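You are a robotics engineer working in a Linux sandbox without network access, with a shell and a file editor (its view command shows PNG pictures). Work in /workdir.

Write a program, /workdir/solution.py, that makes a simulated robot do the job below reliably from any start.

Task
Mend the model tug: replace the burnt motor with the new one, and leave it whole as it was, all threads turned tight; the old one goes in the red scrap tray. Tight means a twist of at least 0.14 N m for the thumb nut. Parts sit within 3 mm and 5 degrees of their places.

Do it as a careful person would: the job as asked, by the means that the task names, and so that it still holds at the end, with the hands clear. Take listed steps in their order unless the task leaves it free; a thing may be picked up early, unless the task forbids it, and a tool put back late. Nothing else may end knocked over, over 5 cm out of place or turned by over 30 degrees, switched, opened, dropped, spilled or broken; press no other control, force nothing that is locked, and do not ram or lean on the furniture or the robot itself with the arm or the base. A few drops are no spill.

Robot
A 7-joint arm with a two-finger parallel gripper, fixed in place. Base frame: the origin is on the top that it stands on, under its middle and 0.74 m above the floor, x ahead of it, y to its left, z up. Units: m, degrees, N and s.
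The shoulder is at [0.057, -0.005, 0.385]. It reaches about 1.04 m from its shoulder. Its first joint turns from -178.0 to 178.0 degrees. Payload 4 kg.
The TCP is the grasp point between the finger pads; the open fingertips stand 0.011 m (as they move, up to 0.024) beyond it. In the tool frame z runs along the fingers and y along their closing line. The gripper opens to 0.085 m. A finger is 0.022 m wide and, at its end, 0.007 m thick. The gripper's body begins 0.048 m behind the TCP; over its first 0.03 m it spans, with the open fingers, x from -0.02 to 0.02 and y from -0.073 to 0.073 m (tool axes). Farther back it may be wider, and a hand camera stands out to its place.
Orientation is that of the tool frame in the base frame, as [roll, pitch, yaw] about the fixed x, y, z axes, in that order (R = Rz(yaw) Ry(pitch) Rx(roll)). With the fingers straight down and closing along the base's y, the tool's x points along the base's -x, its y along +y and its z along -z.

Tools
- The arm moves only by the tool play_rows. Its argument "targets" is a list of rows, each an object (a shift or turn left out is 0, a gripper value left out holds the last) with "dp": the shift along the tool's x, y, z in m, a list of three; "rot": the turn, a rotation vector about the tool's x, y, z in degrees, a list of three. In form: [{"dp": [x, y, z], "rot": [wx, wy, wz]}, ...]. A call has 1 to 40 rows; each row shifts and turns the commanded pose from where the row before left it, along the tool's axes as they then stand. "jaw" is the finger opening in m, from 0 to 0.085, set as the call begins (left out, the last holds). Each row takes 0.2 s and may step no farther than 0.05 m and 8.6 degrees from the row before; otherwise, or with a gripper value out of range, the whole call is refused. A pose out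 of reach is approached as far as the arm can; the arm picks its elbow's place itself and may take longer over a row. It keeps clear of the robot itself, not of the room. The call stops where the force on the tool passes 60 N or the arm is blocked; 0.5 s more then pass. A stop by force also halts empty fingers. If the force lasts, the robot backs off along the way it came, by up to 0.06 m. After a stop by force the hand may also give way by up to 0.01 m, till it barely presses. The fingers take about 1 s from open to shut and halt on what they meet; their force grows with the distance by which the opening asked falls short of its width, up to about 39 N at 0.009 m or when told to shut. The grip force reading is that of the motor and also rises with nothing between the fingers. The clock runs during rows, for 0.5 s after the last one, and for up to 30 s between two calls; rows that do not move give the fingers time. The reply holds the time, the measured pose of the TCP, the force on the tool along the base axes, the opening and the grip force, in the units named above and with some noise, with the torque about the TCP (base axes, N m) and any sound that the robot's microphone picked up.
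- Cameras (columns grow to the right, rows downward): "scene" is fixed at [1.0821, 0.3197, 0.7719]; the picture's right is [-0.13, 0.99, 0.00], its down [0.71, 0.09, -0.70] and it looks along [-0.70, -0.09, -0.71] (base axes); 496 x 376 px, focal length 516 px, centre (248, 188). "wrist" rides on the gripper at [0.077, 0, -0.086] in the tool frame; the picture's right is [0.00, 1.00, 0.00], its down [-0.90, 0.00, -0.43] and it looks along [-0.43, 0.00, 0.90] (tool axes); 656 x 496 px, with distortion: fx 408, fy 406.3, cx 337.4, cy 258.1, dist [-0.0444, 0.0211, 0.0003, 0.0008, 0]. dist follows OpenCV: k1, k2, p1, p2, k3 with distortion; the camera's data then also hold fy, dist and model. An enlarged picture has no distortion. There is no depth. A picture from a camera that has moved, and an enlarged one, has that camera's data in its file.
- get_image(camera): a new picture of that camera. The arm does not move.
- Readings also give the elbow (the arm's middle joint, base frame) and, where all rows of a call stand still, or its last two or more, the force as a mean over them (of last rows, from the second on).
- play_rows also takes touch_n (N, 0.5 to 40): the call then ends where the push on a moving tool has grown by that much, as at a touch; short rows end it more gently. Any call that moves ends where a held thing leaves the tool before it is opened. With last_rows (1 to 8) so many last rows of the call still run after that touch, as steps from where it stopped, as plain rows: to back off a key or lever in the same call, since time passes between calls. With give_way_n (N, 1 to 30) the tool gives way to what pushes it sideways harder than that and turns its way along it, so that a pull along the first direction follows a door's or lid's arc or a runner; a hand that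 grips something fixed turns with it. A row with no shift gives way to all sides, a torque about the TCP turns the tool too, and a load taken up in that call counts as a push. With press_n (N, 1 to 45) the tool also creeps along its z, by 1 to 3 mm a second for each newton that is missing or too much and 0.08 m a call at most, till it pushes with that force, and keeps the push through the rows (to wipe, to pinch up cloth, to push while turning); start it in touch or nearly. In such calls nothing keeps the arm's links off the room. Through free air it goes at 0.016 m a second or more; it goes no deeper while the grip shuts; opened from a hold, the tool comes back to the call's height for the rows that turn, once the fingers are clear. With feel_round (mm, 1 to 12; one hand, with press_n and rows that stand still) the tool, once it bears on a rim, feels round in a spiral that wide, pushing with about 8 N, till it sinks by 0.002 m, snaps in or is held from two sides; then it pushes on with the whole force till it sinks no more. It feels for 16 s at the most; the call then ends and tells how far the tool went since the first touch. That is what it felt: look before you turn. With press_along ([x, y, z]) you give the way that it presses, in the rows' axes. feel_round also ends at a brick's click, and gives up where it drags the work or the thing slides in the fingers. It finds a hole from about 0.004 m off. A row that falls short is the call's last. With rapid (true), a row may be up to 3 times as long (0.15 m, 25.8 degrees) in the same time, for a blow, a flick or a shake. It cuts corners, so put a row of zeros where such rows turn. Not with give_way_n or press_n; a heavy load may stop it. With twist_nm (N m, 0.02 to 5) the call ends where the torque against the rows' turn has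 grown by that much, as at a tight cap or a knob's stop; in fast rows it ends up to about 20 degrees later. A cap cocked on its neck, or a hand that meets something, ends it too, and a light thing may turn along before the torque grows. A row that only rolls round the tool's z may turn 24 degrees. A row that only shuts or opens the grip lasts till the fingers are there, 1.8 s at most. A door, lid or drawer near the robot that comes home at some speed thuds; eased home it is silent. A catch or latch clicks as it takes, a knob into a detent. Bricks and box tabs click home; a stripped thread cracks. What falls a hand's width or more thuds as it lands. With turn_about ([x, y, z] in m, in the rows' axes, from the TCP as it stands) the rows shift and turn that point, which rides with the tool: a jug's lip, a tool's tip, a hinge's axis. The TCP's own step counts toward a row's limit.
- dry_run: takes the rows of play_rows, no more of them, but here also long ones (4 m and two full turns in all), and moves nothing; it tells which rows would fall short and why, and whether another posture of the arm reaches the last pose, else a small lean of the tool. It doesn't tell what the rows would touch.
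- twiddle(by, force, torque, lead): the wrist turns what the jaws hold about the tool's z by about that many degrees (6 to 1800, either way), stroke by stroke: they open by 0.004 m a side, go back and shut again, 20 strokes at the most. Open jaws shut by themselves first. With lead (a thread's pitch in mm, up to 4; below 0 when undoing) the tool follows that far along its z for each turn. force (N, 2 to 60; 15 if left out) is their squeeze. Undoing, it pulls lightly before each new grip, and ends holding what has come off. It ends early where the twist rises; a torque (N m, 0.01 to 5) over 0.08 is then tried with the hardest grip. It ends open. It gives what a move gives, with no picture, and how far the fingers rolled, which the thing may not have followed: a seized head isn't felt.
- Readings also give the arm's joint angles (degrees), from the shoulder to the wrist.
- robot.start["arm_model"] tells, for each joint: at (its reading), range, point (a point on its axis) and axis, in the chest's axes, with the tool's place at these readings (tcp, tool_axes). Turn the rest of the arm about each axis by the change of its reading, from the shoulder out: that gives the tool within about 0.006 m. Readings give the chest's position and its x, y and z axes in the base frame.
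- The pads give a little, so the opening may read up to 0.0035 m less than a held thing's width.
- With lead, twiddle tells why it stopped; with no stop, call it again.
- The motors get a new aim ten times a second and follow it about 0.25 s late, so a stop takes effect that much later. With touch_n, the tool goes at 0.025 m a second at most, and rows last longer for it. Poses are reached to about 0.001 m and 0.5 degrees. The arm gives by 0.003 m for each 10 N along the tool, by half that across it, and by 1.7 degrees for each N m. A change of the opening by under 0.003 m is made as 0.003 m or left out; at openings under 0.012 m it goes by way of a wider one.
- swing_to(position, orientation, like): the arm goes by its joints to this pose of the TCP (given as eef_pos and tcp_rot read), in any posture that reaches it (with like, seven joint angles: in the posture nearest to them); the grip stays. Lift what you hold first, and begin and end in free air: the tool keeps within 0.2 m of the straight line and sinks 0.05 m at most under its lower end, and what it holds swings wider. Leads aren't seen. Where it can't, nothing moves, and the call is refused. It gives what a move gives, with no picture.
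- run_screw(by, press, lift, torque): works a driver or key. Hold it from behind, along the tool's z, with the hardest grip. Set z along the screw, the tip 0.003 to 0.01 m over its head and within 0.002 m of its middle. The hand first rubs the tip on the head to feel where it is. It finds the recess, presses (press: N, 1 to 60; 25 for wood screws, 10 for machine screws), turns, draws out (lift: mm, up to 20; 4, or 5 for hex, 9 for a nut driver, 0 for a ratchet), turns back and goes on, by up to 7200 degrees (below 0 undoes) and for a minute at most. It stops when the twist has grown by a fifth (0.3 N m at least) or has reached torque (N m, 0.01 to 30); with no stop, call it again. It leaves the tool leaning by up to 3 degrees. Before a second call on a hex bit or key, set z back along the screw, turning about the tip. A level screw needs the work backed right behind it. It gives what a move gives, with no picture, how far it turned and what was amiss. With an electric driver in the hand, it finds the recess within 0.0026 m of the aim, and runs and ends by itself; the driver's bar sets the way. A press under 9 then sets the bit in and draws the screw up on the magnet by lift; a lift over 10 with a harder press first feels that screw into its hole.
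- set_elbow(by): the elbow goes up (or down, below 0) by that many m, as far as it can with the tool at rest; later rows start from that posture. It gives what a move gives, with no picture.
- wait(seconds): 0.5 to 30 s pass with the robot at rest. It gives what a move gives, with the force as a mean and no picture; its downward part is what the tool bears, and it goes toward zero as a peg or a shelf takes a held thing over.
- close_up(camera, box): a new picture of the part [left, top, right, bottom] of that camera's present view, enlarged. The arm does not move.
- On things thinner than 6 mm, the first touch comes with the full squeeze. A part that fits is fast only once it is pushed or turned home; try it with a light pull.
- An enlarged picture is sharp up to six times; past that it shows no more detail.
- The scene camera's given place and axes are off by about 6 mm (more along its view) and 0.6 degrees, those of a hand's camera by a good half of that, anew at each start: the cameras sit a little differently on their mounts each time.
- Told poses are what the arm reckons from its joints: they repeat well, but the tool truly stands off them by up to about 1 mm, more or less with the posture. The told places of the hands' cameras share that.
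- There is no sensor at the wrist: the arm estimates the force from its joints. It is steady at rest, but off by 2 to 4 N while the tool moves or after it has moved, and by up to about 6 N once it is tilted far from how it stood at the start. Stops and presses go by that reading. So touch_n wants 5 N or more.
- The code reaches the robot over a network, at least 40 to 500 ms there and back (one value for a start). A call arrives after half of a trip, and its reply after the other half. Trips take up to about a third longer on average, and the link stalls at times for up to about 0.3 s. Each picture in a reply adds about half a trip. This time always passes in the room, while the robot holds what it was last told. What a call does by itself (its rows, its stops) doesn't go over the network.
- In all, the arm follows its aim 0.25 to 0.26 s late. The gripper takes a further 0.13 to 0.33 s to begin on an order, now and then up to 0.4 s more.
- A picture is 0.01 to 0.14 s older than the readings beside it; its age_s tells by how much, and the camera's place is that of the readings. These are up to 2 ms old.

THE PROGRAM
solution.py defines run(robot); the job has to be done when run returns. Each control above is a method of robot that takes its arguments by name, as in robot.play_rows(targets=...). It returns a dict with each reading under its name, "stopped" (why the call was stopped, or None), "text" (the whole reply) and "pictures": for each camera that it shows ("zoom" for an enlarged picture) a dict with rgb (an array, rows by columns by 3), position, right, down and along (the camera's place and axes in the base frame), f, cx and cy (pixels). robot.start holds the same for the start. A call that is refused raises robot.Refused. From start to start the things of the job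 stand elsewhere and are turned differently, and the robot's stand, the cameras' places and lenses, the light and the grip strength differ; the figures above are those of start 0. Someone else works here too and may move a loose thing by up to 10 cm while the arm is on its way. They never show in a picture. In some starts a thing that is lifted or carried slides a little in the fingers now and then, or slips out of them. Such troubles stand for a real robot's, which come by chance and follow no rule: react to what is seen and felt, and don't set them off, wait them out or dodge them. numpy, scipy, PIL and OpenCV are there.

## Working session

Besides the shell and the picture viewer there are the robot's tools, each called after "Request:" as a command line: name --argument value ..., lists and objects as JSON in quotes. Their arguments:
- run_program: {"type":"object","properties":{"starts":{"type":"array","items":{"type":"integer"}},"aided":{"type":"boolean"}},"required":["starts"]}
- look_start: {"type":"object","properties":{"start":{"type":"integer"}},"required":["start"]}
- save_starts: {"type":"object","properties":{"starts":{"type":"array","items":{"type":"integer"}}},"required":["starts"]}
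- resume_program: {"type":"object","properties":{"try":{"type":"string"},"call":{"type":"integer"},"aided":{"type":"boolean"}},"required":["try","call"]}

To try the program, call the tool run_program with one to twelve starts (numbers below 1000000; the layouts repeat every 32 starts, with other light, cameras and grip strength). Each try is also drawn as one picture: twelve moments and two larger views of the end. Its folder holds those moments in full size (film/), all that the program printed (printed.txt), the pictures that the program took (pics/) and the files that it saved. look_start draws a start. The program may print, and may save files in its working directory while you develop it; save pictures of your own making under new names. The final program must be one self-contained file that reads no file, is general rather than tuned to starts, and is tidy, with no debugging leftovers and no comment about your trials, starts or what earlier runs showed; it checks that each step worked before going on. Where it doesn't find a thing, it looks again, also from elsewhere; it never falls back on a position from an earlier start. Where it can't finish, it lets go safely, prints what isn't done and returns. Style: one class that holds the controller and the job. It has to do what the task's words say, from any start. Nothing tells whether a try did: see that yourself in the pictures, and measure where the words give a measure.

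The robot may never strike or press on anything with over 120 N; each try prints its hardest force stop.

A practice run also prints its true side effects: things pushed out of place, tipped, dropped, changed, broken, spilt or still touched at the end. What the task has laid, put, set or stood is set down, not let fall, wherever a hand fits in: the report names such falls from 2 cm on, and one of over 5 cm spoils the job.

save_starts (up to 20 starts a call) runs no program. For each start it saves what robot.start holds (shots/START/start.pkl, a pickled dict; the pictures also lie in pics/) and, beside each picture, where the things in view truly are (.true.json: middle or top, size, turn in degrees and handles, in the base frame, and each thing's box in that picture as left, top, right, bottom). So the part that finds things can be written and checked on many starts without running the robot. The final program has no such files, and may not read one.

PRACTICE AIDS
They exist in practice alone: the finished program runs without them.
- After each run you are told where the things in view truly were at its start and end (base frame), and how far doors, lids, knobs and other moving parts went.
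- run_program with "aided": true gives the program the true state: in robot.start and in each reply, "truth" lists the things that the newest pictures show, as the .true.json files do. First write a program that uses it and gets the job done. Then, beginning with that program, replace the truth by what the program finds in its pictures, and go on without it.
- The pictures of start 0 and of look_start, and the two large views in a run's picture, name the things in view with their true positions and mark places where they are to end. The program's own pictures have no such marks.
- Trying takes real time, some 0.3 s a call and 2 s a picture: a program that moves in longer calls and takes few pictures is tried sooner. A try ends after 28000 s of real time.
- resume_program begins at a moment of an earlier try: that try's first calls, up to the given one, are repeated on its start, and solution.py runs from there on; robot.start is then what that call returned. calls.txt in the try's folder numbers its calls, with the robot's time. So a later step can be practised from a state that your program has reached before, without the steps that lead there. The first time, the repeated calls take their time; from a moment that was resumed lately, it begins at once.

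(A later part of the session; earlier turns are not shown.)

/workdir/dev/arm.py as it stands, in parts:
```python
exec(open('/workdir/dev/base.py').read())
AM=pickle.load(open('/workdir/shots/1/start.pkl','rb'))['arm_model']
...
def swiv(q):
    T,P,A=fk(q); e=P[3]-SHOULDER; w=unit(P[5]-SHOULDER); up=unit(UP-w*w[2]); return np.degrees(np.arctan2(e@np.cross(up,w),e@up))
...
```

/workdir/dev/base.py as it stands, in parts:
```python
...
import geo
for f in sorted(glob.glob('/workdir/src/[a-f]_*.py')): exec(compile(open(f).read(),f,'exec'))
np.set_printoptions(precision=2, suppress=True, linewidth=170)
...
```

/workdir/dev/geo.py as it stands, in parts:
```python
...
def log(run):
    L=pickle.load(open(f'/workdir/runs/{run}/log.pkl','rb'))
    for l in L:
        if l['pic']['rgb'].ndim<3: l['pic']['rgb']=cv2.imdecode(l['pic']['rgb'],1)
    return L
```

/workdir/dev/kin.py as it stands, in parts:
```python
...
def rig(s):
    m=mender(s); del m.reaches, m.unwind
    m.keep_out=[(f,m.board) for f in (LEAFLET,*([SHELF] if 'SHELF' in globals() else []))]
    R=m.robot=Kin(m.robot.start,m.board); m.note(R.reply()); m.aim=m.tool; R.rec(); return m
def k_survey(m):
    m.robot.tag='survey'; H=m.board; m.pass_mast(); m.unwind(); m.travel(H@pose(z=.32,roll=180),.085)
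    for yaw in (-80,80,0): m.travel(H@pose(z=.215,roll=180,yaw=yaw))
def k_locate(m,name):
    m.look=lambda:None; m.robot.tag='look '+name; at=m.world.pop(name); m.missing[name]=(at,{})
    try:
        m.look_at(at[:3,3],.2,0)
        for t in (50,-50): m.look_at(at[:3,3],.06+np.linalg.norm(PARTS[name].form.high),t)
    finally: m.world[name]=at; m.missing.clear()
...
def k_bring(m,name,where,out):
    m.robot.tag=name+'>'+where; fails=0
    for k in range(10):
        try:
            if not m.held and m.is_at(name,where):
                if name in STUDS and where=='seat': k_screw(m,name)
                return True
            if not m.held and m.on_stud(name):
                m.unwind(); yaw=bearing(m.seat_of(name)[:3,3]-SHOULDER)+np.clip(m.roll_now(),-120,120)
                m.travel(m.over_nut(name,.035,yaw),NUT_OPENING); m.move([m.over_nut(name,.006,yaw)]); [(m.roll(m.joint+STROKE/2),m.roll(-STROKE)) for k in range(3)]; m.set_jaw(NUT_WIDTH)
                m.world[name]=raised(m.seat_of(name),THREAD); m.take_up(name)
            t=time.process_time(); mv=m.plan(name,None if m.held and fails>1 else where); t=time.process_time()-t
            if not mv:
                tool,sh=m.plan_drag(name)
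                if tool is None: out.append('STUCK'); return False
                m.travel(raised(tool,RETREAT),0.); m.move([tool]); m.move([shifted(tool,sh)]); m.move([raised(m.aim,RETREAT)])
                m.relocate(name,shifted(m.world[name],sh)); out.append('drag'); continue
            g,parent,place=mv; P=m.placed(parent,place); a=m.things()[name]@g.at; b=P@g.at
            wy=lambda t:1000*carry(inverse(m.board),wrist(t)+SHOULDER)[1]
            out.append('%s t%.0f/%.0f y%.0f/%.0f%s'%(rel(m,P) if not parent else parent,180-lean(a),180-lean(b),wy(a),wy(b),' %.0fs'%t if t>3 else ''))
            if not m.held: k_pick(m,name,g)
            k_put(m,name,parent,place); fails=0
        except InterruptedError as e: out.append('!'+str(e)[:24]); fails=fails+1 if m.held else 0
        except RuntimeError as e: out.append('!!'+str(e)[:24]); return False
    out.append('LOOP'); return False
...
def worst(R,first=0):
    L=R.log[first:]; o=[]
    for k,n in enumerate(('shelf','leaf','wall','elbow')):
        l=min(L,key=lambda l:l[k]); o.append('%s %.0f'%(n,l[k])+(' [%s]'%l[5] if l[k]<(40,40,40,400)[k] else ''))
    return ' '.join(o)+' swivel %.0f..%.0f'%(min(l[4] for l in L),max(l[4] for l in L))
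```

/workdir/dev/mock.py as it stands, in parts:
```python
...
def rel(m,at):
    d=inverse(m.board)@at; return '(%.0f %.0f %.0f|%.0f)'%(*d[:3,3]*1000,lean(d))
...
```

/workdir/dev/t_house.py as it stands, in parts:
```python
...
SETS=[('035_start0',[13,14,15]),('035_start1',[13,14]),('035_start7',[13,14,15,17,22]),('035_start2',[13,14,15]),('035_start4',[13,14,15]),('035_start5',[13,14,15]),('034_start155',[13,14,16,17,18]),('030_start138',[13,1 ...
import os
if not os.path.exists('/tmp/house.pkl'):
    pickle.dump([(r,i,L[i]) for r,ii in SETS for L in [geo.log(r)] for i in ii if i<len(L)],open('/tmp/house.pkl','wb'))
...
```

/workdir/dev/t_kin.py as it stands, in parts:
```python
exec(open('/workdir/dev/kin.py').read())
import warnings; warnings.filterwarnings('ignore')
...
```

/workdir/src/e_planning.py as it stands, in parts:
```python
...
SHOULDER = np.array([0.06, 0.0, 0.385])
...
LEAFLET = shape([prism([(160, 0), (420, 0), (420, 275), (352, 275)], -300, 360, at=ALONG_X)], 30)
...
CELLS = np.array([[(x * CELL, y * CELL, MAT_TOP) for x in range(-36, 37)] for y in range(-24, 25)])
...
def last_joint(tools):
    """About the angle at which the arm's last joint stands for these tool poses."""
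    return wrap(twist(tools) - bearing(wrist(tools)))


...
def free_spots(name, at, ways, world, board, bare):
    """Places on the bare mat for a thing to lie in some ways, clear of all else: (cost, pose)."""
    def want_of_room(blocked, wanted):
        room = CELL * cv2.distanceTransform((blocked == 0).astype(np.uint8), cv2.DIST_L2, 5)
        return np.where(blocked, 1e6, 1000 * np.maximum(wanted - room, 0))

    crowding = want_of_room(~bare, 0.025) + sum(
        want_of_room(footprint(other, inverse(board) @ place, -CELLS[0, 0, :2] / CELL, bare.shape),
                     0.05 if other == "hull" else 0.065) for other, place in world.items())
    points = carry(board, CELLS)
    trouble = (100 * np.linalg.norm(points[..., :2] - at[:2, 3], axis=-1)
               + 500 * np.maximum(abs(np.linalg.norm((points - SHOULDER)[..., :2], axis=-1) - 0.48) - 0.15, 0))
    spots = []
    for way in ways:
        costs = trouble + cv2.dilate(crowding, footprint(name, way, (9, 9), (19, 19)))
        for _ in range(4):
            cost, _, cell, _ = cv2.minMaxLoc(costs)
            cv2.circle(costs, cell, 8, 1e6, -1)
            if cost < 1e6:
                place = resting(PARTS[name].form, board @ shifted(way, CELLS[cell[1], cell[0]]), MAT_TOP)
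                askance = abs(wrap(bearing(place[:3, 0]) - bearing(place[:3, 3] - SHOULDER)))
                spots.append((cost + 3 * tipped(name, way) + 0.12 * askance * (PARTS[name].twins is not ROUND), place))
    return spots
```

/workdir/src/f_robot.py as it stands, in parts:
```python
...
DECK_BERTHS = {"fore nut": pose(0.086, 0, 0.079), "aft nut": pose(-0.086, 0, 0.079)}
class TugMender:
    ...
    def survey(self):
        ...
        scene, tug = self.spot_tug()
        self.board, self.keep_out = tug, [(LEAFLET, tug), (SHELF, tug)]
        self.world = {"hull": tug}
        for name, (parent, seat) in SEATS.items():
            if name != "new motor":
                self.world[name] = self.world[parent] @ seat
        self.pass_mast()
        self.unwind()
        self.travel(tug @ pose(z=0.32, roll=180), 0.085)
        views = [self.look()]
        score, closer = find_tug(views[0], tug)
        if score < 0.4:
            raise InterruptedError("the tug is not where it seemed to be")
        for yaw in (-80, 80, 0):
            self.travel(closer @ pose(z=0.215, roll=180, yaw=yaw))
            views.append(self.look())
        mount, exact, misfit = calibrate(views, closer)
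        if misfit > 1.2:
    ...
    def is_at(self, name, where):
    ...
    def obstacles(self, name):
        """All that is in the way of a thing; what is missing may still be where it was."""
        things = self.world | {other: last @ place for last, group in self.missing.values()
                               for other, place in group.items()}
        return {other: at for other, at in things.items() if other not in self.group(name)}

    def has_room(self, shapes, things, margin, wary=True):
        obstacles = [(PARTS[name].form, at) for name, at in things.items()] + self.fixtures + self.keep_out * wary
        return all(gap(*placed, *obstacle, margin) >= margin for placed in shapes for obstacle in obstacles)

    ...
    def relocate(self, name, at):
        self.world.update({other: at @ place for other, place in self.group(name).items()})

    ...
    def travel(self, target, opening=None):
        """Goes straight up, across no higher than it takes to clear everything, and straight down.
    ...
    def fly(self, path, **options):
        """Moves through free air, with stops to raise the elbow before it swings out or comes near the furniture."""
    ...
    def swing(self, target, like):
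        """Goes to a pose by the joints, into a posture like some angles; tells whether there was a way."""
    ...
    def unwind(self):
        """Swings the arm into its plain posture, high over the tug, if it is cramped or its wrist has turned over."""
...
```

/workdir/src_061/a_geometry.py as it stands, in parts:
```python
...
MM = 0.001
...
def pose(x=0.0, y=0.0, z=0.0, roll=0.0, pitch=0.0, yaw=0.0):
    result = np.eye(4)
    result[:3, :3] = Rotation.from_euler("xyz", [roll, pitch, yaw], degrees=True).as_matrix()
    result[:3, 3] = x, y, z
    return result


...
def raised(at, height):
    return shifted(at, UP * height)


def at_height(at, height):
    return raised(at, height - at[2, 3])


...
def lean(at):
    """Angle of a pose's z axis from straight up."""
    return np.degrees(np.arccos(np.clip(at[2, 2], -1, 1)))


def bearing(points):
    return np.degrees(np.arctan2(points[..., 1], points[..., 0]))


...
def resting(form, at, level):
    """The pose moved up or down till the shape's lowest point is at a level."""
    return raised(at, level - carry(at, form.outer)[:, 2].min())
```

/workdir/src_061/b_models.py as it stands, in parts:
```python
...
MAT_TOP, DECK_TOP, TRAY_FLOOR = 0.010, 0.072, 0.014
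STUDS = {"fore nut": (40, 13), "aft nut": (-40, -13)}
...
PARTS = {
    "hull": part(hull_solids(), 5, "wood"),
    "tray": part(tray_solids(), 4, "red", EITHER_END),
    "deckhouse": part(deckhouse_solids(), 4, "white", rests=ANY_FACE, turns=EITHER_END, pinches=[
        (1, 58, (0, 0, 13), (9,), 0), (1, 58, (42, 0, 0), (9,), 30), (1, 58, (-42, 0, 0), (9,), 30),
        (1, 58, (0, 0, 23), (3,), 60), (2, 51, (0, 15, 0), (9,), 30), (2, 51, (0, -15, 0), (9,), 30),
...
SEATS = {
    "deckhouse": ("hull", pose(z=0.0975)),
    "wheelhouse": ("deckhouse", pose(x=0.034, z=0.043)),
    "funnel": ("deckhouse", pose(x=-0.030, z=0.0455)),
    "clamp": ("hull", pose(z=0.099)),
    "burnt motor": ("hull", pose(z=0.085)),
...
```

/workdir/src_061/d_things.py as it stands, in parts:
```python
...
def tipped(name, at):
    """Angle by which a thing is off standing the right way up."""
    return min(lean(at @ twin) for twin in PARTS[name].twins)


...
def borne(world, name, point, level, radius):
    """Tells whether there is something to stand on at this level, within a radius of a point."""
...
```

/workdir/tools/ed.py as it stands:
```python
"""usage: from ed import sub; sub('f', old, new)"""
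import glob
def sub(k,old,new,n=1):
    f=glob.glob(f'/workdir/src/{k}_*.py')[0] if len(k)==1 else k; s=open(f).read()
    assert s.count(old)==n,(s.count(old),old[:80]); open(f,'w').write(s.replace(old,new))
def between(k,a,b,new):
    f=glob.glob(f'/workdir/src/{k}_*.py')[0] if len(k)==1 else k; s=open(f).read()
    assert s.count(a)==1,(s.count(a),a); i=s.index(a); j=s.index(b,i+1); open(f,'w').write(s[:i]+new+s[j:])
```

```bash
cd /workdir && PYTHONPATH=tools python - <<'E'
from ed import *
sub('f','''        self.travel(tug @ pose(z=0.32, roll=180), 0.085)
''','''        self.fly([at_height(self.aim, 0.32)])
        self.travel(tug @ pose(z=0.32, roll=180), 0.085)
''')
sub('/workdir/dev/kin.py',"m.unwind(); m.travel(H@pose(z=.32","m.unwind(); m.fly([at_height(m.aim,.32)]) if hasattr(m,'fly') else 0; m.travel(H@pose(z=.32")
sub('/workdir/dev/base.py',"for f in sorted(glob.glob('/workdir/src/[a-f]_*.py'))","import os\nfor f in sorted(glob.glob('/workdir/'+os.environ.get('SRC','src')+'/[a-f]_*.py'))")
E
cat > dev/t_kdrops.py <<'E'
"""t_kdrops.py name seed count : recovery from random lying poses, with the arm's kinematics"""
exec(open('/workdir/dev/kin.py').read())
import warnings; warnings.filterwarnings('ignore')
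name,seed,count=sys.argv[1],int(sys.argv[2]),int(sys.argv[3]); ok=0; T=[]; G=[]; N=[]; E=0
for k in range(count):
    rng=np.random.default_rng(seed*1000+k)
    s=int(rng.choice([1,4,8,12,16,0,13,28,30,9,2,3,5,20])); m=rig(s); R=m.robot; out=[]; H=m.board
    m.swing(H@pose(z=.25,roll=180),[float(bearing(H[:3,3]-SHOULDER)),30,0,90,0,60,0]); w=m.world
    m.relocate('deckhouse',H@pose(rng.uniform(-.1,.1),-.145,.0355))
    for n in STUDS: w[n]=H@DECK_BERTHS[n]
    if name!='burnt motor': w['burnt motor']=H@pose(.235,.05,.024)
    if name in('fore nut','clamp'): w['new motor']=H@SEATS['new motor'][1]
    else: w['clamp']=H@pose(-.2,-.15,.014)
    th=PARTS[name]
    while True:
        rest=th.rests[rng.integers(min(len(th.rests),2 if name=='clamp' else 9))]; x,y=rng.uniform(-.17,.17),rng.normal(0,.075)
        if name=='new motor': x=rng.uniform(-.33,.1)
        level=MAT_TOP if abs(y)>0.04 or abs(x)>.145 or name=='clamp' else DECK_TOP
        at=resting(th.form,H@pose(x,y,yaw=rng.uniform(0,360))@rest,level)
        if -.19<y<.14 and m.has_room([(th.form,raised(at,0.6*MM))],m.obstacles(name),0.0002) and borne(m.obstacles(name),name,at[:3,3],level,0.002): break
    m.relocate(name,at); t=time.process_time(); R.log=R.log[-1:]; R.ev=[]
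    k_locate(m,name); r=k_bring(m,name,'tray' if name=='burnt motor' else 'seat' if name!='fore nut' else 'aside',out)
    if r: r=k_bring(m,name,'seat',out) if name=='fore nut' else r
    L=[l for l in R.log if not l[5].startswith('screw')]; R.log=L
    ok+=r; T.append(time.process_time()-t); g=np.min([l[:4] for l in L],0); G.append(g); N.append(len(out)); e=sum(o[0]=='!' for o in out); E+=e>0
    if not r or e or g[:3].min()<30: print(k,'s',s,rel(m,at),worst(R),'\n     ',' | '.join(out),' '.join(R.ev),flush=True)
G=np.array(G); print(name,ok,'of',count,'with errors',E,'moves %.2f'%np.mean(N),'shelf<5:',(G[:,0]<5).sum(),'leaf<5:',(G[:,1]<5).sum(),'min',G.min(0).round(),'time',np.percentile(T,[50,90,100]))
E
export OMP_NUM_THREADS=1 OPENBLAS_NUM_THREADS=1
(SRC=src_061 python dev/t_kdrops.py "fore nut" 1 50 > /tmp/d0.txt 2>&1 &) ; timeout 560 python dev/t_kdrops.py "fore nut" 1 50 > /tmp/d1.txt 2>&1; cut -c1-260 /tmp/d0.txt | tail -40; echo ======; cut -c1-260 /tmp/d1.txt
```

```text
6 s 28 (-69 135 17|180) shelf 162 leaf 216 wall 383 elbow 678 swivel -12..4 
      STUCK 
11 s 16 (-98 23 79|180) shelf 173 leaf 274 wall 381 elbow 740 swivel -6..7 
      STUCK 
32 s 0 (-158 64 17|180) shelf 54 leaf 27 [fore nut>aside] wall 174 elbow 525 swivel -18..30 
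      (-190 -80 21|90) t45/45 y260/-310 4s | (-190 -80 17|0) t41/51 y139/-334 | hull t0/0 y-80/13 e e e e e e e e e
33 s 30 (-42 -54 21|90) shelf 238 leaf 312 wall 424 elbow 616 swivel -4..8 
      STUCK 
36 s 0 (-132 43 21|90) shelf 160 leaf 311 wall 385 elbow 735 swivel -8..12 
      STUCK 
39 s 28 (-2 63 20|48) shelf 213 leaf 294 wall 438 elbow 705 swivel -9..2 
      STUCK 
fore nut 45 of 50 with errors 0 moves 2.00 shelf<5: 0 leaf<5: 0 min [ 42.  27.  68. 387.] time [1.63 7.4  9.46]
======
6 s 28 (-69 135 17|180) shelf 162 leaf 216 wall 383 elbow 678 swivel -12..4 
      STUCK 
11 s 16 (-98 23 79|180) shelf 173 leaf 274 wall 381 elbow 740 swivel -6..7 
      STUCK 
15 s 28 (48 84 17|180) shelf 64 leaf 65 wall 164 elbow 350 [fore nut>aside] swivel -59..41 
      (-40 110 21|90) t45/45 y214/172 12s | (-130 110 17|0) t35/58 y136/184 | !the arm did not get ther | (-130 110 17|0) t35/58 y136/184 | !the arm did not get ther | (-130 110 17|0) t35/58 y136/184 | !the arm did not get ther | (-40 110 21|90) t0/0 y109/110 
32 s 0 (-158 64 17|180) shelf 54 leaf 27 [fore nut>aside] wall 160 elbow 508 swivel -7..31 
      (-190 -80 21|90) t45/45 y260/-310 7s | (-190 -80 17|0) t41/51 y139/-343 | hull t0/0 y-80/13 e e
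33 s 30 (-42 -54 21|90) shelf 238 leaf 312 wall 424 elbow 616 swivel -4..8 
      STUCK 
34 s 30 (125 65 21|90) shelf 203 leaf 197 wall 410 elbow 476 swivel -28..52 
      (90 110 21|90) t0/0 y63/109 | (130 -100 17|0) t41/51 y65/-327 | !the arm did not get ther | hull t0/51 y8/-263 | hull t0/0 y0/13 e e e e short e short swing
35 s 8 (98 84 17|180) shelf 56 leaf 55 wall 192 elbow 374 [fore nut>aside] swivel -65..37 
      (0 110 21|90) t45/45 y226/172 6s | !the arm did not get ther | (-170 -90 17|180) t0/45 y13/-206 | (-210 -160 21|90) t45/45 y-206/-279 5s | (-210 -160 17|0) t41/51 y-115/-346 | hull t0/0 y-160/13 e e e e short short swing
36 s 0 (-132 43 21|90) shelf 160 leaf 311 wall 385 elbow 735 swivel -8..12 
      STUCK 
39 s 28 (-2 63 20|48) shelf 213 leaf 294 wall 438 elbow 705 swivel -9..2 
      STUCK 
fore nut 45 of 50 with errors 3 moves 2.24 shelf<5: 0 leaf<5: 0 min [ 54.  27. 160. 350.] time [ 2.23 10.85 24.23]
```

```bash
cd /workdir && python - <<'E'
s=open('dev/t_kdrops.py').read()
s=s.replace("for k in range(count):","ONLY=[int(a) for a in sys.argv[4:]]\nfor k in ONLY or range(count):")
s=s.replace("    m.relocate(name,at); t=","""    if ONLY:
        note=m.note
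        def note2(r,m=m,note=note):
            note(r); print('     ',R.tag,rel(m,m.tool),'swivel %.0f'%swiv(R.q),np.degrees(R.q).round().astype(int).tolist(),'pred %.0f'%last_joint(m.tool),R.ev[-1:] , 'SHORT'*('out of reach' in r)); return r
        m.note=note2
    m.relocate(name,at); t=""")
open('dev/t_kdrops.py','w').write(s)
E
export OMP_NUM_THREADS=1 OPENBLAS_NUM_THREADS=1; python dev/t_kdrops.py "fore nut" 1 50 34 35 | cut -c1-170 | head -90
```

```text
      look fore nut (125 65 250|180) swivel -3 [41, 46, -1, 66, 1, 68, -1] pred 0 [] 
      look fore nut (125 65 221|180) swivel -3 [41, 48, -1, 68, 1, 64, -1] pred -0 [] 
      look fore nut (125 65 221|180) swivel -12 [35, 49, -14, 68, 11, 65, 43] pred 50 [] 
      look fore nut (125 65 98|180) swivel -12 [36, 58, -12, 73, 13, 50, 41] pred 50 [] 
      look fore nut (125 65 200|180) swivel -12 [35, 50, -13, 69, 12, 62, 42] pred 50 [] 
      look fore nut (125 65 200|180) swivel 7 [47, 49, 11, 70, -10, 62, -43] pred -50 [] 
      look fore nut (125 65 138|180) swivel 7 [47, 54, 11, 73, -10, 54, -43] pred -50 [] 
      fore nut>aside (124 63 138|180) swivel -19 [31, 56, -22, 72, 22, 56, 66] pred 80 [] 
      fore nut>aside (124 63 74|180) swivel -19 [31, 62, -20, 73, 23, 49, 65] pred 80 [] 
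      fore nut>aside (124 63 39|180) swivel -19 [32, 65, -19, 72, 24, 46, 65] pred 80 [] 
      fore nut>aside (124 63 39|180) swivel -19 [32, 65, -19, 72, 24, 46, 65] pred 80 [] 
      fore nut>aside (124 63 54|180) swivel -19 [32, 64, -19, 73, 24, 48, 65] pred 80 [] 
      fore nut>aside (124 63 64|180) swivel -19 [32, 63, -20, 73, 23, 49, 65] pred 80 [] 
      fore nut>aside (88 109 64|180) swivel -8 [41, 58, -8, 82, 10, 41, 22] pred 29 [] 
      fore nut>aside (88 109 39|180) swivel -8 [42, 60, -7, 82, 10, 38, 22] pred 29 [] 
      fore nut>aside (88 109 39|180) swivel -8 [42, 60, -7, 82, 10, 38, 22] pred 29 [] 
      fore nut>aside (88 109 74|180) swivel -8 [41, 57, -8, 82, 10, 42, 22] pred 29 [] 
      fore nut>aside (88 109 77|180) swivel -8 [41, 56, -8, 82, 10, 42, 22] pred 29 [] 
      fore nut>aside (76 108 77|139) swivel -5 [36, 56, -4, 125, 15, -40, 28] pred 41 [] 
      fore nut>aside (76 108 42|139) swivel -4 [36, 61, -3, 123, 15, -44, 29] pred 41 [] 
      fore nut>aside (76 108 42|139) swivel -4 [36, 61, -3, 123, 15, -44, 29] pred 41 [] 
      fore nut>aside (76 108 57|139) swivel -5 [36, 59, -4, 124, 15, -43, 29] pred 41 [] 
      fore nut>aside (76 108 132|139) swivel -6 [35, 47, -6, 126, 17, -33, 26] pred 41 [] 
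      fore nut>aside (76 108 132|139) swivel -6 [35, 47, -6, 126, 17, -33, 26] pred 41 ['e'] 
      fore nut>aside (96 52 132|141) swivel -28 [3, 54, -34, 113, 22, -9, -2] pred 13 ['e'] 
      fore nut>aside (96 52 132|141) swivel -14 [14, 49, -17, 114, 61, -18, -47] pred 13 ['e'] 
      fore nut>aside (100 38 132|141) swivel -27 [1, 54, -33, 110, 74, -7, -63] pred 5 ['e'] 
      fore nut>aside (100 38 132|141) swivel -13 [13, 50, -15, 110, 81, -20, -76] pred 5 ['e'] 
      fore nut>aside (116 -54 132|135) swivel 15 [20, 60, 19, 84, 106, -66, -173] pred -43 ['e'] 
      fore nut>aside (116 -54 132|135) swivel 9 [16, 59, 12, 84, 111, -61, -175] pred -43 ['e'] 
      fore nut>aside (121 -56 145|135) swivel 52 [38, 71, 57, 83, 83, -94, -175] pred -45 ['short'] SHORT
      fore nut>aside (121 -56 145|135) swivel 26 [26, 62, 31, 83, 100, -75, -175] pred -45 ['e'] 
      fore nut>aside (123 -52 185|135) swivel 49 [38, 66, 57, 84, 86, -93, -175] pred -43 ['short'] SHORT
      fore nut>aside (-38 8 400|180) swivel -1 [33, 19, 0, 85, 0, 76, 0] pred -0 ['swing'] 
      fore nut>aside (86 -22 400|129) swivel 1 [13, 56, 5, 39, -48, 113, -63] pred -57 ['swing'] 
      fore nut>aside (86 -22 117|129) swivel 3 [14, 75, 6, 51, -45, 91, -41] pred -57 ['swing'] 
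      fore nut>aside (86 -22 92|129) swivel 3 [14, 77, 6, 50, -45, 90, -40] pred -57 ['swing'] 
      fore nut>aside (86 -22 92|129) swivel 3 [14, 77, 6, 50, -45, 90, -40] pred -57 ['swing'] 
      fore nut>aside (86 -22 127|129) swivel 3 [14, 74, 6, 51, -45, 91, -41] pred -57 ['swing'] 
      fore nut>seat (86 -22 144|129) swivel 3 [14, 72, 6, 52, -45, 92, -42] pred -57 ['swing'] 
      fore nut>seat (86 -0 144|180) swivel 7 [41, 50, 12, 80, -12, 51, 4] pred -5 ['swing'] 
      fore nut>seat (86 -0 134|180) swivel 7 [41, 51, 11, 81, -12, 50, 4] pred -5 ['swing'] 
      fore nut>seat (86 0 99|180) swivel 7 [41, 54, 11, 81, -12, 46, 5] pred -5 ['swing'] 
      fore nut>seat (86 0 99|180) swivel 7 [41, 54, 11, 81, -12, 46, 5] pred -5 ['swing'] 
      fore nut>seat (86 0 114|180) swivel 7 [41, 53, 11, 81, -12, 47, 4] pred -5 ['swing'] 
      fore nut>seat (86 0 161|180) swivel 8 [41, 49, 12, 80, -11, 53, 4] pred -5 ['swing'] 
      fore nut>seat (40 13 161|180) swivel 7 [42, 44, 12, 91, -11, 46, 4] pred -5 ['swing'] 
      fore nut>seat (40 13 136|180) swivel 7 [42, 46, 11, 92, -12, 43, 5] pred -5 ['swing'] 
      fore nut>seat (40 13 136|180) swivel 7 [42, 46, 11, 92, -12, 43, 5] pred -5 ['swing'] 
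      fore nut>seat (40 13 171|180) swivel 7 [42, 43, 12, 91, -11, 48, 4] pred -5 ['swing'] 
      screw fore nut (40 13 171|180) swivel 7 [42, 43, 12, 91, -11, 48, 4] pred -5 ['swing'] 
      screw fore nut (40 13 167|180) swivel 7 [42, 43, 12, 91, -11, 47, 4] pred -5 ['swing'] 
      screw fore nut (40 13 138|180) swivel 7 [42, 46, 11, 92, -12, 44, 5] pred -5 ['swing'] 
      screw fore nut (40 13 138|180) swivel -60 [2, 67, -67, 90, 65, 69, 100] pred 148 ['swing'] 
      screw fore nut (40 13 138|180) swivel 72 [74, 73, 82, 93, -73, 81, -115] pred -167 ['swing'] 
      screw fore nut (40 13 138|180) swivel -36 [11, 55, -44, 90, 45, 54, 71] pred 105 ['swing'] 
      screw fore nut (40 13 138|180) swivel 86 [74, 81, 92, 93, -81, 92, -155] pred 150 ['swing'] 
      screw fore nut (40 13 138|180) swivel -23 [18, 50, -29, 91, 30, 47, 79] pred 103 ['swing'] 
      screw fore nut (40 13 138|180) swivel 90 [74, 84, 96, 93, -83, 95, -157] pred 148 ['swing'] 
34 s 30 (125 65 21|90) shelf 203 leaf 197 wall 410 elbow 476 swivel -28..52 
      (90 110 21|90) t0/0 y63/109 4s | (130 -100 17|0) t41/51 y65/-327 | !the arm did not get ther | hull t0/51 y8/-263 | hull t0/0 y0/13 e e e e short e short swing
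      look fore nut (98 84 250|180) swivel -3 [-51, 43, -2, 73, 2, 64, -1] pred 0 [] 
      look fore nut (98 84 217|180) swivel -3 [-51, 45, -2, 75, 2, 60, -1] pred 0 [] 
      look fore nut (112 82 217|170) swivel -14 [-56, 55, -14, 56, 11, 80, 44] pred 50 [] 
      look fore nut (112 82 93|170) swivel -13 [-56, 64, -13, 61, 12, 66, 43] pred 50 [] 
      look fore nut (112 82 200|170) swivel -13 [-56, 56, -14, 57, 11, 78, 44] pred 50 [] 
      look fore nut (98 84 200|180) swivel 6 [-45, 46, 10, 77, -8, 58, -44] pred -50 [] 
      look fore nut (98 84 134|180) swivel 6 [-45, 51, 9, 79, -9, 50, -43] pred -50 [] 
      fore nut>aside (98 84 134|180) swivel 6 [-45, 51, 9, 79, -9, 50, -43] pred -50 ['e'] 
      fore nut>aside (89 91 134|142) swivel 29 [-9, 52, 39, 114, 0, -4, -57] pred -51 ['e'] 
      fore nut>aside (89 91 134|142) swivel 14 [-21, 48, 20, 114, -71, -14, 20] pred -51 ['e'] 
      fore nut>aside (88 92 134|135) swivel 9 [-23, 50, 13, 118, -60, -29, 9] pred -51 ['e'] 
      fore nut>aside (88 92 71|135) swivel 6 [-25, 59, 9, 116, -53, -36, 0] pred -51 ['e'] 
      fore nut>aside (88 92 36|135) swivel 6 [-26, 64, 7, 114, -51, -38, -3] pred -51 ['e'] 
      fore nut>aside (88 92 36|135) swivel 6 [-26, 64, 7, 114, -51, -38, -3] pred -51 ['e'] 
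      fore nut>aside (88 92 51|135) swivel 6 [-26, 62, 8, 115, -52, -37, -2] pred -51 ['e'] 
      fore nut>aside (88 92 60|135) swivel 6 [-26, 61, 8, 115, -52, -37, -1] pred -51 ['e'] 
      fore nut>aside (88 92 60|135) swivel 6 [-26, 61, 8, 115, -52, -37, -1] pred -51 ['e'] 
      fore nut>aside (78 95 60|143) swivel 17 [-18, 59, 21, 110, -71, -15, 24] pred -43 ['e'] 
      fore nut>aside (78 95 60|143) swivel 7 [-26, 57, 10, 110, -74, -24, 32] pred -43 ['e'] 
      fore nut>aside (7 117 60|135) swivel -65 [-56, 92, -62, 38, -119, -116, 170] pred 12 ['short'] SHORT
      fore nut>aside (-1 119 193|135) swivel -41 [-54, 74, -41, 45, -143, -116, 174] pred 11 ['short'] SHORT
      fore nut>aside (-45 13 400|180) swivel -1 [-61, 19, 0, 85, 0, 76, 0] pred -0 ['swing'] 
      fore nut>aside (-182 -97 400|135) swivel -0 [-116, 13, 4, 111, -46, 76, 125] pred 104 ['swing'] 
      fore nut>aside (-182 -97 61|135) swivel -18 [-133, 63, -18, 121, -67, 29, 175] pred 104 ['swing'] 
      fore nut>aside (-182 -97 36|135) swivel -24 [-137, 68, -23, 120, -64, 23, 174] pred 104 ['swing'] 
      fore nut>aside (-182 -97 36|135) swivel -24 [-137, 68, -23, 120, -64, 23, 174] pred 104 ['swing'] 
      fore nut>aside (-182 -97 71|135) swivel -21 [-135, 62, -22, 122, -62, 27, 170] pred 104 ['swing'] 
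      fore nut>aside (-182 -97 71|135) swivel -21 [-135, 62, -22, 122, -62, 27, 170] pred 104 ['swing'] 
      fore nut>aside (-182 -97 36|135) swivel -24 [-137, 68, -23, 120, -64, 24, 174] pred 104 ['swing'] 
```

```bash
cd /workdir && cp -r src src_a && PYTHONPATH=tools python - <<'E'
from ed import *
sub('e','''    trouble = (100 * np.linalg.norm(points[..., :2] - at[:2, 3], axis=-1)
''','''    # A thing is best turned over far from the leaflet, where the hand can lean.
    trouble = (100 * np.linalg.norm(points[..., :2] - at[:2, 3], axis=-1) + 200 * CELLS[..., 1] * (tipped(name, at) > 45)
''')
E
cp -r src src_b
export OMP_NUM_THREADS=1 OPENBLAS_NUM_THREADS=1
(SRC=src_a timeout 570 python dev/t_kdrops.py "fore nut" 2 70 > /tmp/d0.txt 2>&1 &) ; SRC=src_b timeout 570 python dev/t_kdrops.py "fore nut" 2 70 > /tmp/d1.txt 2>&1; sleep 5; cut -c1-330 /tmp/d0.txt | tail -40; echo ======; cut -c1-330 /tmp/d1.txt
```

```text
11 s 9 (62 -55 21|90) shelf 262 leaf 339 wall 441 elbow 634 swivel -4..9 
      STUCK 
48 s 5 (-129 -119 17|180) shelf 168 leaf 236 wall 382 elbow 474 swivel -29..53 
      (-200 -170 21|90) t45/45 y-265/-170 9s | (-200 -170 17|0) t47/45 y-232/-232 | !the arm did not get ther | (-200 -170 17|0) t47/45 y-232/-1 | hull t0/0 y-170/13 e e e e e e e e e short e swing swing
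======
11 s 9 (62 -55 21|90) shelf 262 leaf 339 wall 441 elbow 634 swivel -4..9 
      STUCK 
41 s 28 (-132 70 21|90) shelf 113 leaf 52 wall 265 elbow 419 swivel -26..57 
      (-130 -170 21|90) t17/8 y164/-192 4s | (-130 -170 17|0) t41/51 y-125/-433 | !the arm did not get ther | hull t0/51 y12/254 | hull t0/0 y0/13 e e e e e short e short swing
42 s 9 (99 81 21|90) shelf 144 leaf 17 [fore nut>aside] wall 203 elbow 458 swivel -12..38 
      (-180 -170 17|0) t39/51 y291/-418 | hull t0/0 y-170/13 
54 s 9 (-71 -55 21|90) shelf 240 leaf 349 wall 441 elbow 680 swivel -3..6 
      STUCK 
58 s 28 (-13 -57 21|90) shelf 252 leaf 346 wall 441 elbow 632 swivel -4..9 
      STUCK 
68 s 9 (-53 -55 17|0) shelf 247 leaf 348 wall 441 elbow 669 swivel -4..8 
      STUCK 
fore nut 66 of 70 with errors 1 moves 2.19 shelf<5: 0 leaf<5: 0 min [ 31.  17. 136. 385.] time [ 2.28  7.69 20.9 ]
```

```bash
cd /workdir && PYTHONPATH=tools python - <<'E'
from ed import *
sub('e','''    # A thing is best turned over far from the leaflet, where the hand can lean.
    trouble = (100 * np.linalg.norm(points[..., :2] - at[:2, 3], axis=-1) + 200 * CELLS[..., 1] * (tipped(name, at) > 45)
               + 500 * np.maximum(abs(np.linalg.norm((points - SHOULDER)[..., :2], axis=-1) - 0.48) - 0.15, 0))
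''','''    trouble = (100 * np.linalg.norm(points[..., :2] - at[:2, 3], axis=-1)
               + 500 * np.maximum(abs(np.linalg.norm((points - SHOULDER)[..., :2], axis=-1) - 0.48) - 0.15, 0))
    if tipped(name, at) > 45:
        # It is best turned over on the side away from the leaflet, where the hand can lean.
        trouble += 200 * abs(CELLS[..., 1] + 0.11)
''')
sub('/workdir/dev/kin.py',"""                if tool is None: out.append('STUCK'); return False
""","""                if tool is None:
                    if 'way' in out: out.append('STUCK'); return False
                    out.append('way')
                    for other in ('deckhouse','clamp'):
                        if other!=name and other in m.world and m.is_at(other,'aside'): k_bring(m,other,'apart',out)
                    m.keep_out[0]=LEAFLET,m.board@pose(y=.02); continue
""")
sub('/workdir/dev/kin.py',"""            if not mv:
                tool""","""            if not mv and where=='apart': return
            if not mv:
                tool""")
E
export OMP_NUM_THREADS=1 OPENBLAS_NUM_THREADS=1
(timeout 570 python dev/t_kdrops.py "fore nut" 1 50 > /tmp/d0.txt 2>&1 &) ; timeout 570 python dev/t_kdrops.py "fore nut" 2 70 > /tmp/d1.txt 2>&1; sleep 5; cut -c1-330 /tmp/d0.txt | tail -40; echo ======; cut -c1-330 /tmp/d1.txt
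```

```text
11 s 16 (-98 23 79|180) shelf 173 leaf 274 wall 381 elbow 740 swivel -6..7 
      way | STUCK 
15 s 28 (48 84 17|180) shelf 140 leaf 26 [fore nut>aside] wall 219 elbow 440 swivel -32..40 
      (-210 -110 21|90) t39/51 y279/-336 8s | (-210 -110 17|0) t39/51 y70/-337 | hull t0/0 y-110/13 e e e
32 s 0 (-158 64 17|180) shelf 54 leaf 27 [fore nut>aside] wall 160 elbow 470 swivel -32..31 
      (-200 -110 21|90) t45/45 y260/-340 | (-200 -110 17|0) t39/51 y91/-364 | hull t0/0 y-110/13 e e e e e e
33 s 30 (-42 -54 21|90) shelf 238 leaf 312 wall 424 elbow 616 swivel -4..8 
      way | STUCK 
36 s 0 (-132 43 21|90) shelf 160 leaf 311 wall 385 elbow 735 swivel -8..12 
      way | STUCK 
39 s 28 (-2 63 20|48) shelf 213 leaf 294 wall 438 elbow 705 swivel -9..2 
      way | STUCK 
fore nut 46 of 50 with errors 0 moves 2.12 shelf<5: 0 leaf<5: 0 min [ 54.  26. 160. 388.] time [ 2.38 10.16 18.34]
======
11 s 9 (62 -55 21|90) shelf 262 leaf 339 wall 441 elbow 634 swivel -4..9 
      way | STUCK 
41 s 28 (-132 70 21|90) shelf 113 leaf 52 wall 265 elbow 398 [fore nut>aside] swivel -27..53 
      (-130 -110 21|90) t17/8 y164/-122 | (-130 -110 17|0) t41/51 y-122/-337 | !the arm did not get ther | hull t0/51 y12/254 | hull t0/0 y-0/13 e e e e short short swing
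42 s 9 (99 81 21|90) shelf 143 leaf 17 [fore nut>aside] wall 203 elbow 458 swivel -12..38 
      (-180 -110 17|0) t39/51 y291/-367 | hull t0/0 y-110/13 
54 s 9 (-71 -55 21|90) shelf 240 leaf 349 wall 441 elbow 680 swivel -3..6 
      way | STUCK 
58 s 28 (-13 -57 21|90) shelf 252 leaf 346 wall 441 elbow 623 swivel -5..9 
      way | (-40 -160 36|0) t0/0 y-145/-160 | STUCK 
68 s 9 (-53 -55 17|0) shelf 247 leaf 348 wall 441 elbow 669 swivel -4..8 
      way | STUCK 
fore nut 66 of 70 with errors 1 moves 2.26 shelf<5: 0 leaf<5: 0 min [ 31.  17. 136. 368.] time [ 2.14 17.79 33.68]
```

```bash
cd /workdir && export OMP_NUM_THREADS=1 OPENBLAS_NUM_THREADS=1
(for n in "new motor" clamp; do SRC=src_061 python dev/t_kdrops.py "$n" 3 50; done > /tmp/d0.txt 2>&1 &) ; for n in "new motor" clamp; do python dev/t_kdrops.py "$n" 3 50; done > /tmp/d1.txt 2>&1; sleep 5; cut -c1-330 /tmp/d0.txt | tail -40; echo ======; cut -c1-330 /tmp/d1.txt
```

```text
8 s 3 (-302 25 30|90) shelf 246 leaf 276 wall 471 elbow 578 swivel -6..4 
      way | STUCK e e e e
17 s 12 (83 91 22|90) shelf 103 leaf 18 [new motor>seat] wall 145 elbow 479 swivel -12..41 
      (-80 -110 20|0) t39/51 y292/-362 5s | hull t0/0 y-110/0 e e e e
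new motor 49 of 50 with errors 0 moves 1.94 shelf<5: 0 leaf<5: 0 min [ 46.  18. 119. 422.] time [1.67 4.91 6.91]
3 s 20 (-89 -71 14|180) shelf 237 leaf 357 wall 450 elbow 499 swivel -28..39 
      drag | (-70 -120 60|90) t39/51 y-169/-188 | (-110 -130 14|0) t39/51 y-65/-195 | !the arm did not get ther | (-110 -130 14|0) t45/45 y-59/-196 | !the arm did not get ther | (-110 -130 14|0) t39/51 y-65/-195 | !the arm did not get ther | (-160 -130 14|0) t39/51 y-65/-349 | !the arm did not get ther | (-110 -130 14|0) t45/45 
9 s 12 (-113 81 14|180) shelf 21 [clamp>seat] leaf 35 [clamp>seat] wall 165 elbow 494 swivel -27..44 
      (-110 110 60|90) t45/45 y219/-97 | (-210 -90 14|0) t39/51 y293/-334 | hull t0/0 y-90/0 e e e e e e e e e e e
13 s 5 (-166 59 14|0) shelf 193 leaf 248 wall 389 elbow 355 [clamp>seat] swivel -89..2 
      !the arm did not get ther | !the arm did not get ther | !the arm did not get ther | !the arm did not get ther | !the arm did not get ther | !the arm did not get ther | !the arm did not get ther | !the arm did not get ther | !the arm did not get ther | !the arm did not get ther | LOOP short swing short swing short swing sho
22 s 5 (-145 -18 14|180) shelf 252 leaf 339 wall 477 elbow 736 swivel -13..5 
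      way | STUCK 
24 s 4 (-156 27 14|180) shelf -15 [clamp>seat] leaf 54 wall 77 elbow 514 swivel -51..43 
      (-190 -60 60|90) t32/58 y219/-261 | (-200 -90 14|0) t45/45 y107/-288 | hull t0/0 y-90/0 e e e e e e e e e
28 s 8 (-151 -3 14|180) shelf -5 [clamp>seat] leaf 113 wall 195 elbow 468 swivel -35..44 
      drag | (-200 -60 60|90) t45/45 y-239/180 | (-240 -110 14|0) t45/45 y-296/111 | hull t0/0 y-110/-0 e e e e e e e e e swing
37 s 5 (101 67 14|180) shelf 68 leaf 25 [clamp>seat] wall 81 elbow 345 [clamp>seat] swivel -12..85 
      (70 110 14|180) t24/24 y192/150 | (70 110 60|90) t45/45 y169/48 | (70 110 14|0) t32/58 y156/182 | hull t0/0 y116/0 e e e e e e e
43 s 3 (-112 96 14|180) shelf 45 leaf 26 [clamp>seat] wall 215 elbow 476 swivel -34..42 
      (-190 100 60|90) t45/45 y222/-131 | (-200 -100 14|0) t39/51 y304/-344 | hull t0/0 y-100/0 e e e e e e e e e e e e
clamp 47 of 50 with errors 2 moves 3.18 shelf<5: 2 leaf<5: 0 min [-15.  25.  77. 345.] time [1.86 2.62 8.63]
======
7 s 20 (-170 -22 22|90) shelf 254 leaf 295 wall 475 elbow 443 swivel -24..53 
      (-70 -130 22|90) t8/8 y-7/-124 | (-70 -120 20|0) t39/51 y-124/-363 | !the arm did not get ther | (-70 -110 20|0) t0/51 y5/-363 | hull t0/0 y-110/0 e e e e short e short swing e e
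8 s 3 (-302 25 30|90) shelf 246 leaf 276 wall 471 elbow 578 swivel -6..4 
      way | STUCK 
17 s 12 (83 91 22|90) shelf 104 leaf 18 [new motor>seat] wall 158 elbow 475 swivel -13..38 
      (-80 -110 20|0) t39/51 y292/-362 5s | hull t0/0 y-110/0 e e
30 s 28 (-193 -81 22|90) shelf 189 leaf 320 wall 403 elbow 446 swivel -28..63 
      (-70 -130 22|90) t0/0 y-76/-124 | (-70 -110 20|0) t45/45 y-125/-341 | !the arm did not get ther | (-70 -120 20|0) t0/45 y12/-287 | hull t0/0 y-120/0 e e e e short e short swing
42 s 3 (-165 18 22|90) shelf 244 leaf 281 wall 469 elbow 634 swivel -4..5 
      (-70 -120 22|90) t0/0 y13/-124 | (-70 -120 22|90) t0/0 y-125/-125 | (-70 -120 22|90) t0/0 y-125/-125 | (-70 -120 22|90) t0/0 y-125/-125 | (-70 -120 22|90) t0/0 y-125/-125 | (-70 -120 22|90) t0/0 y-125/-125 | (-70 -120 22|90) t0/0 y-125/-125 | (-70 -120 22|90) t0/0 y-125/-125 | (-70 -120 22|90) t0/0 y-125/-125 | (-70 -120 2
45 s 0 (71 63 30|90) shelf 128 leaf 205 wall 334 elbow 599 swivel -11..18 
      (-60 -110 30|90) t8/8 y114/-61 | (-60 -110 30|90) t0/0 y-110/-110 | (-60 -110 30|90) t0/0 y-110/-110 | (-60 -110 30|90) t0/0 y-110/-110 | (-60 -110 30|90) t0/0 y-110/-110 | (-60 -110 30|90) t0/0 y-110/-110 | (-60 -110 30|90) t0/0 y-110/-110 | (-60 -110 30|90) t0/0 y-110/-110 | (-60 -110 30|90) t0/0 y-110/-110 | (-60 -110 3
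new motor 47 of 50 with errors 2 moves 2.32 shelf<5: 0 leaf<5: 0 min [ 39.  18. 158. 386.] time [ 2.2   6.02 19.14]
13 s 5 (-166 59 14|0) shelf 193 leaf 249 wall 389 elbow 335 [clamp>seat] swivel -91..2 
      !the arm did not get ther | !the arm did not get ther | !the arm did not get ther | !the arm did not get ther | !the arm did not get ther | !the arm did not get ther | !the arm did not get ther | !the arm did not get ther | !the arm did not get ther | !the arm did not get ther | LOOP short e swing short e swing short e swi
22 s 5 (-145 -18 14|180) shelf 252 leaf 339 wall 477 elbow 736 swivel -13..5 
      way | STUCK 
24 s 4 (-156 27 14|180) shelf 32 [clamp>seat] leaf 105 wall 184 elbow 491 swivel -33..44 
      (-170 -110 60|90) t32/58 y219/-311 | !the arm has no room to g | (-170 -110 60|90) t32/58 y219/-311 | !the arm has no room to g | (-170 -110 60|90) t32/58 y219/-311 | !the arm has no room to g | drag | (-220 -110 60|90) t45/45 y-223/121 | (-220 -110 14|0) t45/45 y-338/-272 | hull t0/0 y-110/0 e e swing e e swing e e swing 
clamp 48 of 50 with errors 2 moves 3.00 shelf<5: 0 leaf<5: 0 min [ 32.  53. 135. 335.] time [ 2.41  3.72 12.28]
```

```bash
cd /workdir && export OMP_NUM_THREADS=1 OPENBLAS_NUM_THREADS=1; python dev/t_kdrops.py clamp 3 50 13 | cut -c1-170 | head -24;  python dev/t_kdrops.py clamp 3 50 24 | cut -c1-170 | head -24; python dev/t_kdrops.py "new motor" 3 50 7 | cut -c1-170 | sed -n 14,34p
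```

```text
      look clamp (-166 59 250|180) swivel -2 [-1, 11, -4, 128, 1, 41, -1] pred -0 [] 
      look clamp (-166 59 214|180) swivel -2 [0, 16, -4, 132, 2, 32, -2] pred -0 [] 
      look clamp (-166 59 214|180) swivel -6 [-11, 17, -17, 131, 9, 33, 40] pred 50 [] 
      look clamp (-166 59 129|180) swivel -5 [-3, 31, -8, 136, 18, 13, 32] pred 50 [] 
      look clamp (-166 59 200|180) swivel -7 [-11, 19, -17, 132, 12, 30, 38] pred 50 [] 
      look clamp (-166 59 200|180) swivel 2 [11, 18, 10, 133, -6, 29, -43] pred -50 [] 
      look clamp (-166 59 129|180) swivel 1 [7, 31, 5, 137, -12, 13, -38] pred -50 [] 
      clamp>seat (-162 54 129|180) swivel -3 [-1, 31, -4, 136, 9, 13, -11] pred -2 [] 
      clamp>seat (-162 54 112|180) swivel -3 [0, 35, -3, 136, 10, 9, -12] pred -2 [] 
      clamp>seat (-162 54 42|180) swivel -0 [3, 48, 1, 137, 10, -5, -12] pred -2 [] 
      clamp>seat (-219 54 40|180) swivel -90 [-44, 97, -81, 145, -79, -90, 78] pred -3 ['short'] SHORT
      clamp>seat (-219 54 40|180) swivel -90 [-44, 97, -81, 145, -79, -90, 78] pred -3 ['e'] 
      clamp>seat (-219 54 400|180) swivel -90 [-54, 55, -131, 115, -140, -104, 99] pred -3 ['e'] 
      clamp>seat (-12 1 400|180) swivel -1 [-5, 19, 0, 85, 0, 76, 0] pred -0 ['swing'] 
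      clamp>seat (-162 54 400|180) swivel -1 [-2, -1, -4, 109, 0, 72, -2] pred -2 ['swing'] 
      clamp>seat (-162 54 112|180) swivel -2 [1, 34, -1, 136, 4, 9, -6] pred -2 ['swing'] 
      clamp>seat (-162 54 42|180) swivel -1 [2, 48, 0, 137, 4, -5, -6] pred -2 ['swing'] 
      clamp>seat (-219 55 40|180) swivel -91 [-44, 98, -82, 145, -79, -92, 78] pred -3 ['short'] SHORT
      clamp>seat (-219 55 40|180) swivel -80 [-42, 89, -74, 145, -77, -80, 76] pred -3 ['e'] 
      clamp>seat (-219 55 400|180) swivel -85 [-57, 53, -129, 115, -141, -102, 103] pred -3 ['e'] 
      clamp>seat (-12 1 400|180) swivel -1 [-5, 19, 0, 85, 0, 76, 0] pred -0 ['swing'] 
      clamp>seat (-162 54 400|180) swivel -1 [-2, -1, -4, 109, 0, 72, -2] pred -2 ['swing'] 
      clamp>seat (-162 54 112|180) swivel -2 [1, 34, -1, 136, 4, 9, -6] pred -2 ['swing'] 
      clamp>seat (-162 54 42|180) swivel -1 [2, 48, 0, 137, 4, -5, -6] pred -2 ['swing'] 
      look clamp (-156 27 250|180) swivel -3 [-28, 15, -7, 123, 3, 42, 27] pred 30 [] 
      look clamp (-156 27 214|180) swivel -3 [-27, 19, -7, 126, 4, 35, 26] pred 30 [] 
      look clamp (-156 27 214|180) swivel -5 [-31, 20, -12, 126, 7, 35, 43] pred 50 [] 
      look clamp (-156 27 129|180) swivel -5 [-27, 33, -7, 131, 12, 17, 38] pred 50 [] 
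      look clamp (-156 27 200|180) swivel -6 [-31, 22, -12, 127, 8, 32, 41] pred 50 [] 
      look clamp (-156 27 200|180) swivel 5 [-9, 21, 16, 128, -11, 32, -38] pred -50 [] 
      look clamp (-156 27 129|180) swivel 4 [-15, 33, 9, 131, -17, 17, -33] pred -50 [] 
      clamp>seat (-156 27 129|180) swivel 4 [-15, 33, 9, 131, -17, 17, -33] pred -50 ['e'] 
      clamp>seat (-161 75 129|164) swivel 18 [28, 37, 33, 137, -17, 11, -59] pred -79 ['e'] 
      clamp>seat (-160 75 129|164) swivel 9 [17, 34, 18, 137, 29, 12, -106] pred -79 ['e'] 
      clamp>seat (-160 75 400|164) swivel -1 [11, -1, 8, 111, 17, 71, -85] pred -79 ['e'] 
      clamp>seat (-31 10 400|180) swivel -1 [-18, 19, 0, 85, 0, 76, 0] pred -0 ['swing'] 
      clamp>seat (-172 120 400|148) swivel -1 [20, 1, -9, 116, 31, 77, -120] pred -109 ['swing'] 
      clamp>seat (-172 120 400|148) swivel -1 [20, 1, -9, 116, 31, 77, -120] pred -109 ['e'] 
      clamp>seat (-172 120 133|148) swivel -0 [30, 40, 1, 137, 66, 33, -174] pred -109 ['e'] 
      clamp>seat (-172 120 133|148) swivel -0 [30, 40, 1, 137, 66, 33, -174] pred -109 ['e'] 
      clamp>seat (-172 120 400|148) swivel -1 [19, 1, -10, 116, 31, 77, -120] pred -109 ['e'] 
      clamp>seat (-31 10 400|180) swivel -1 [-18, 19, 0, 85, 0, 76, 0] pred -0 ['swing'] 
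      clamp>seat (-172 120 400|148) swivel -1 [20, 1, -9, 116, 31, 77, -120] pred -109 ['swing'] 
      clamp>seat (-172 120 400|148) swivel -1 [20, 1, -9, 116, 31, 77, -120] pred -109 ['e'] 
      clamp>seat (-172 120 133|148) swivel -0 [30, 40, 1, 137, 66, 33, -174] pred -109 ['e'] 
      clamp>seat (-172 120 133|148) swivel -0 [30, 40, 1, 137, 66, 33, -174] pred -109 ['e'] 
      clamp>seat (-172 120 400|148) swivel -1 [19, 1, -10, 116, 31, 77, -120] pred -109 ['e'] 
      clamp>seat (-31 10 400|180) swivel -1 [-18, 19, 0, 85, 0, 76, 0] pred -0 ['swing'] 
      new motor>seat (-72 -124 123|172) swivel -7 [62, 41, -8, 110, 7, 21, 16] pred 22 [] 
      new motor>seat (-72 -124 63|172) swivel -6 [64, 49, -6, 111, 8, 13, 15] pred 22 [] 
      new motor>seat (-72 -124 38|172) swivel -6 [64, 52, -6, 111, 8, 10, 15] pred 22 [] 
      new motor>seat (-72 -124 38|172) swivel -6 [64, 52, -6, 111, 8, 10, 15] pred 22 [] 
      new motor>seat (-72 -124 73|172) swivel -6 [64, 48, -7, 111, 7, 14, 15] pred 22 [] 
      new motor>seat (-84 -125 73|141) swivel -13 [45, 58, -14, 136, 18, -45, 24] pred 34 [] 
      new motor>seat (-84 -124 35|141) swivel -13 [46, 65, -12, 134, 18, -50, 26] pred 34 [] 
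      new motor>seat (-84 -124 35|141) swivel -13 [46, 65, -12, 134, 18, -50, 26] pred 34 [] 
      new motor>seat (-84 -124 50|141) swivel -13 [45, 62, -13, 135, 18, -48, 25] pred 34 [] 
      new motor>seat (-84 -124 64|141) swivel -13 [45, 59, -13, 136, 18, -46, 25] pred 34 [] 
      new motor>seat (-84 -124 64|141) swivel -8 [50, 58, -7, 136, 23, -48, 18] pred 34 ['e'] 
      new motor>seat (-79 -126 64|148) swivel -24 [32, 58, -27, 122, 34, -12, -7] pred 21 ['e'] 
      new motor>seat (-79 -126 64|148) swivel -12 [42, 54, -13, 123, 61, -21, -38] pred 21 ['e'] 
      new motor>seat (-78 -126 64|149) swivel -22 [33, 57, -25, 119, 73, -10, -51] pred 18 ['e'] 
      new motor>seat (-77 -126 64|149) swivel -11 [42, 54, -12, 119, 79, -20, -61] pred 18 ['e'] 
      new motor>seat (-65 -130 64|135) swivel 43 [71, 78, 45, 68, 115, -100, -171] pred -26 ['e'] 
      new motor>seat (-65 -130 64|135) swivel 31 [67, 75, 33, 68, 124, -93, -175] pred -26 ['e'] 
      new motor>seat (-83 -124 61|132) swivel 49 [73, 81, 50, 68, 113, -105, -175] pred -30 ['short'] SHORT
      new motor>seat (-83 -124 61|132) swivel 49 [73, 81, 50, 68, 113, -105, -175] pred -30 ['e'] 
      new motor>seat (-92 -122 194|133) swivel 51 [76, 69, 57, 73, 118, -114, -175] pred -30 ['short'] SHORT
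      new motor>seat (-71 5 400|180) swivel -1 [86, 19, 0, 85, 0, 76, 0] pred -0 ['swing'] 
```

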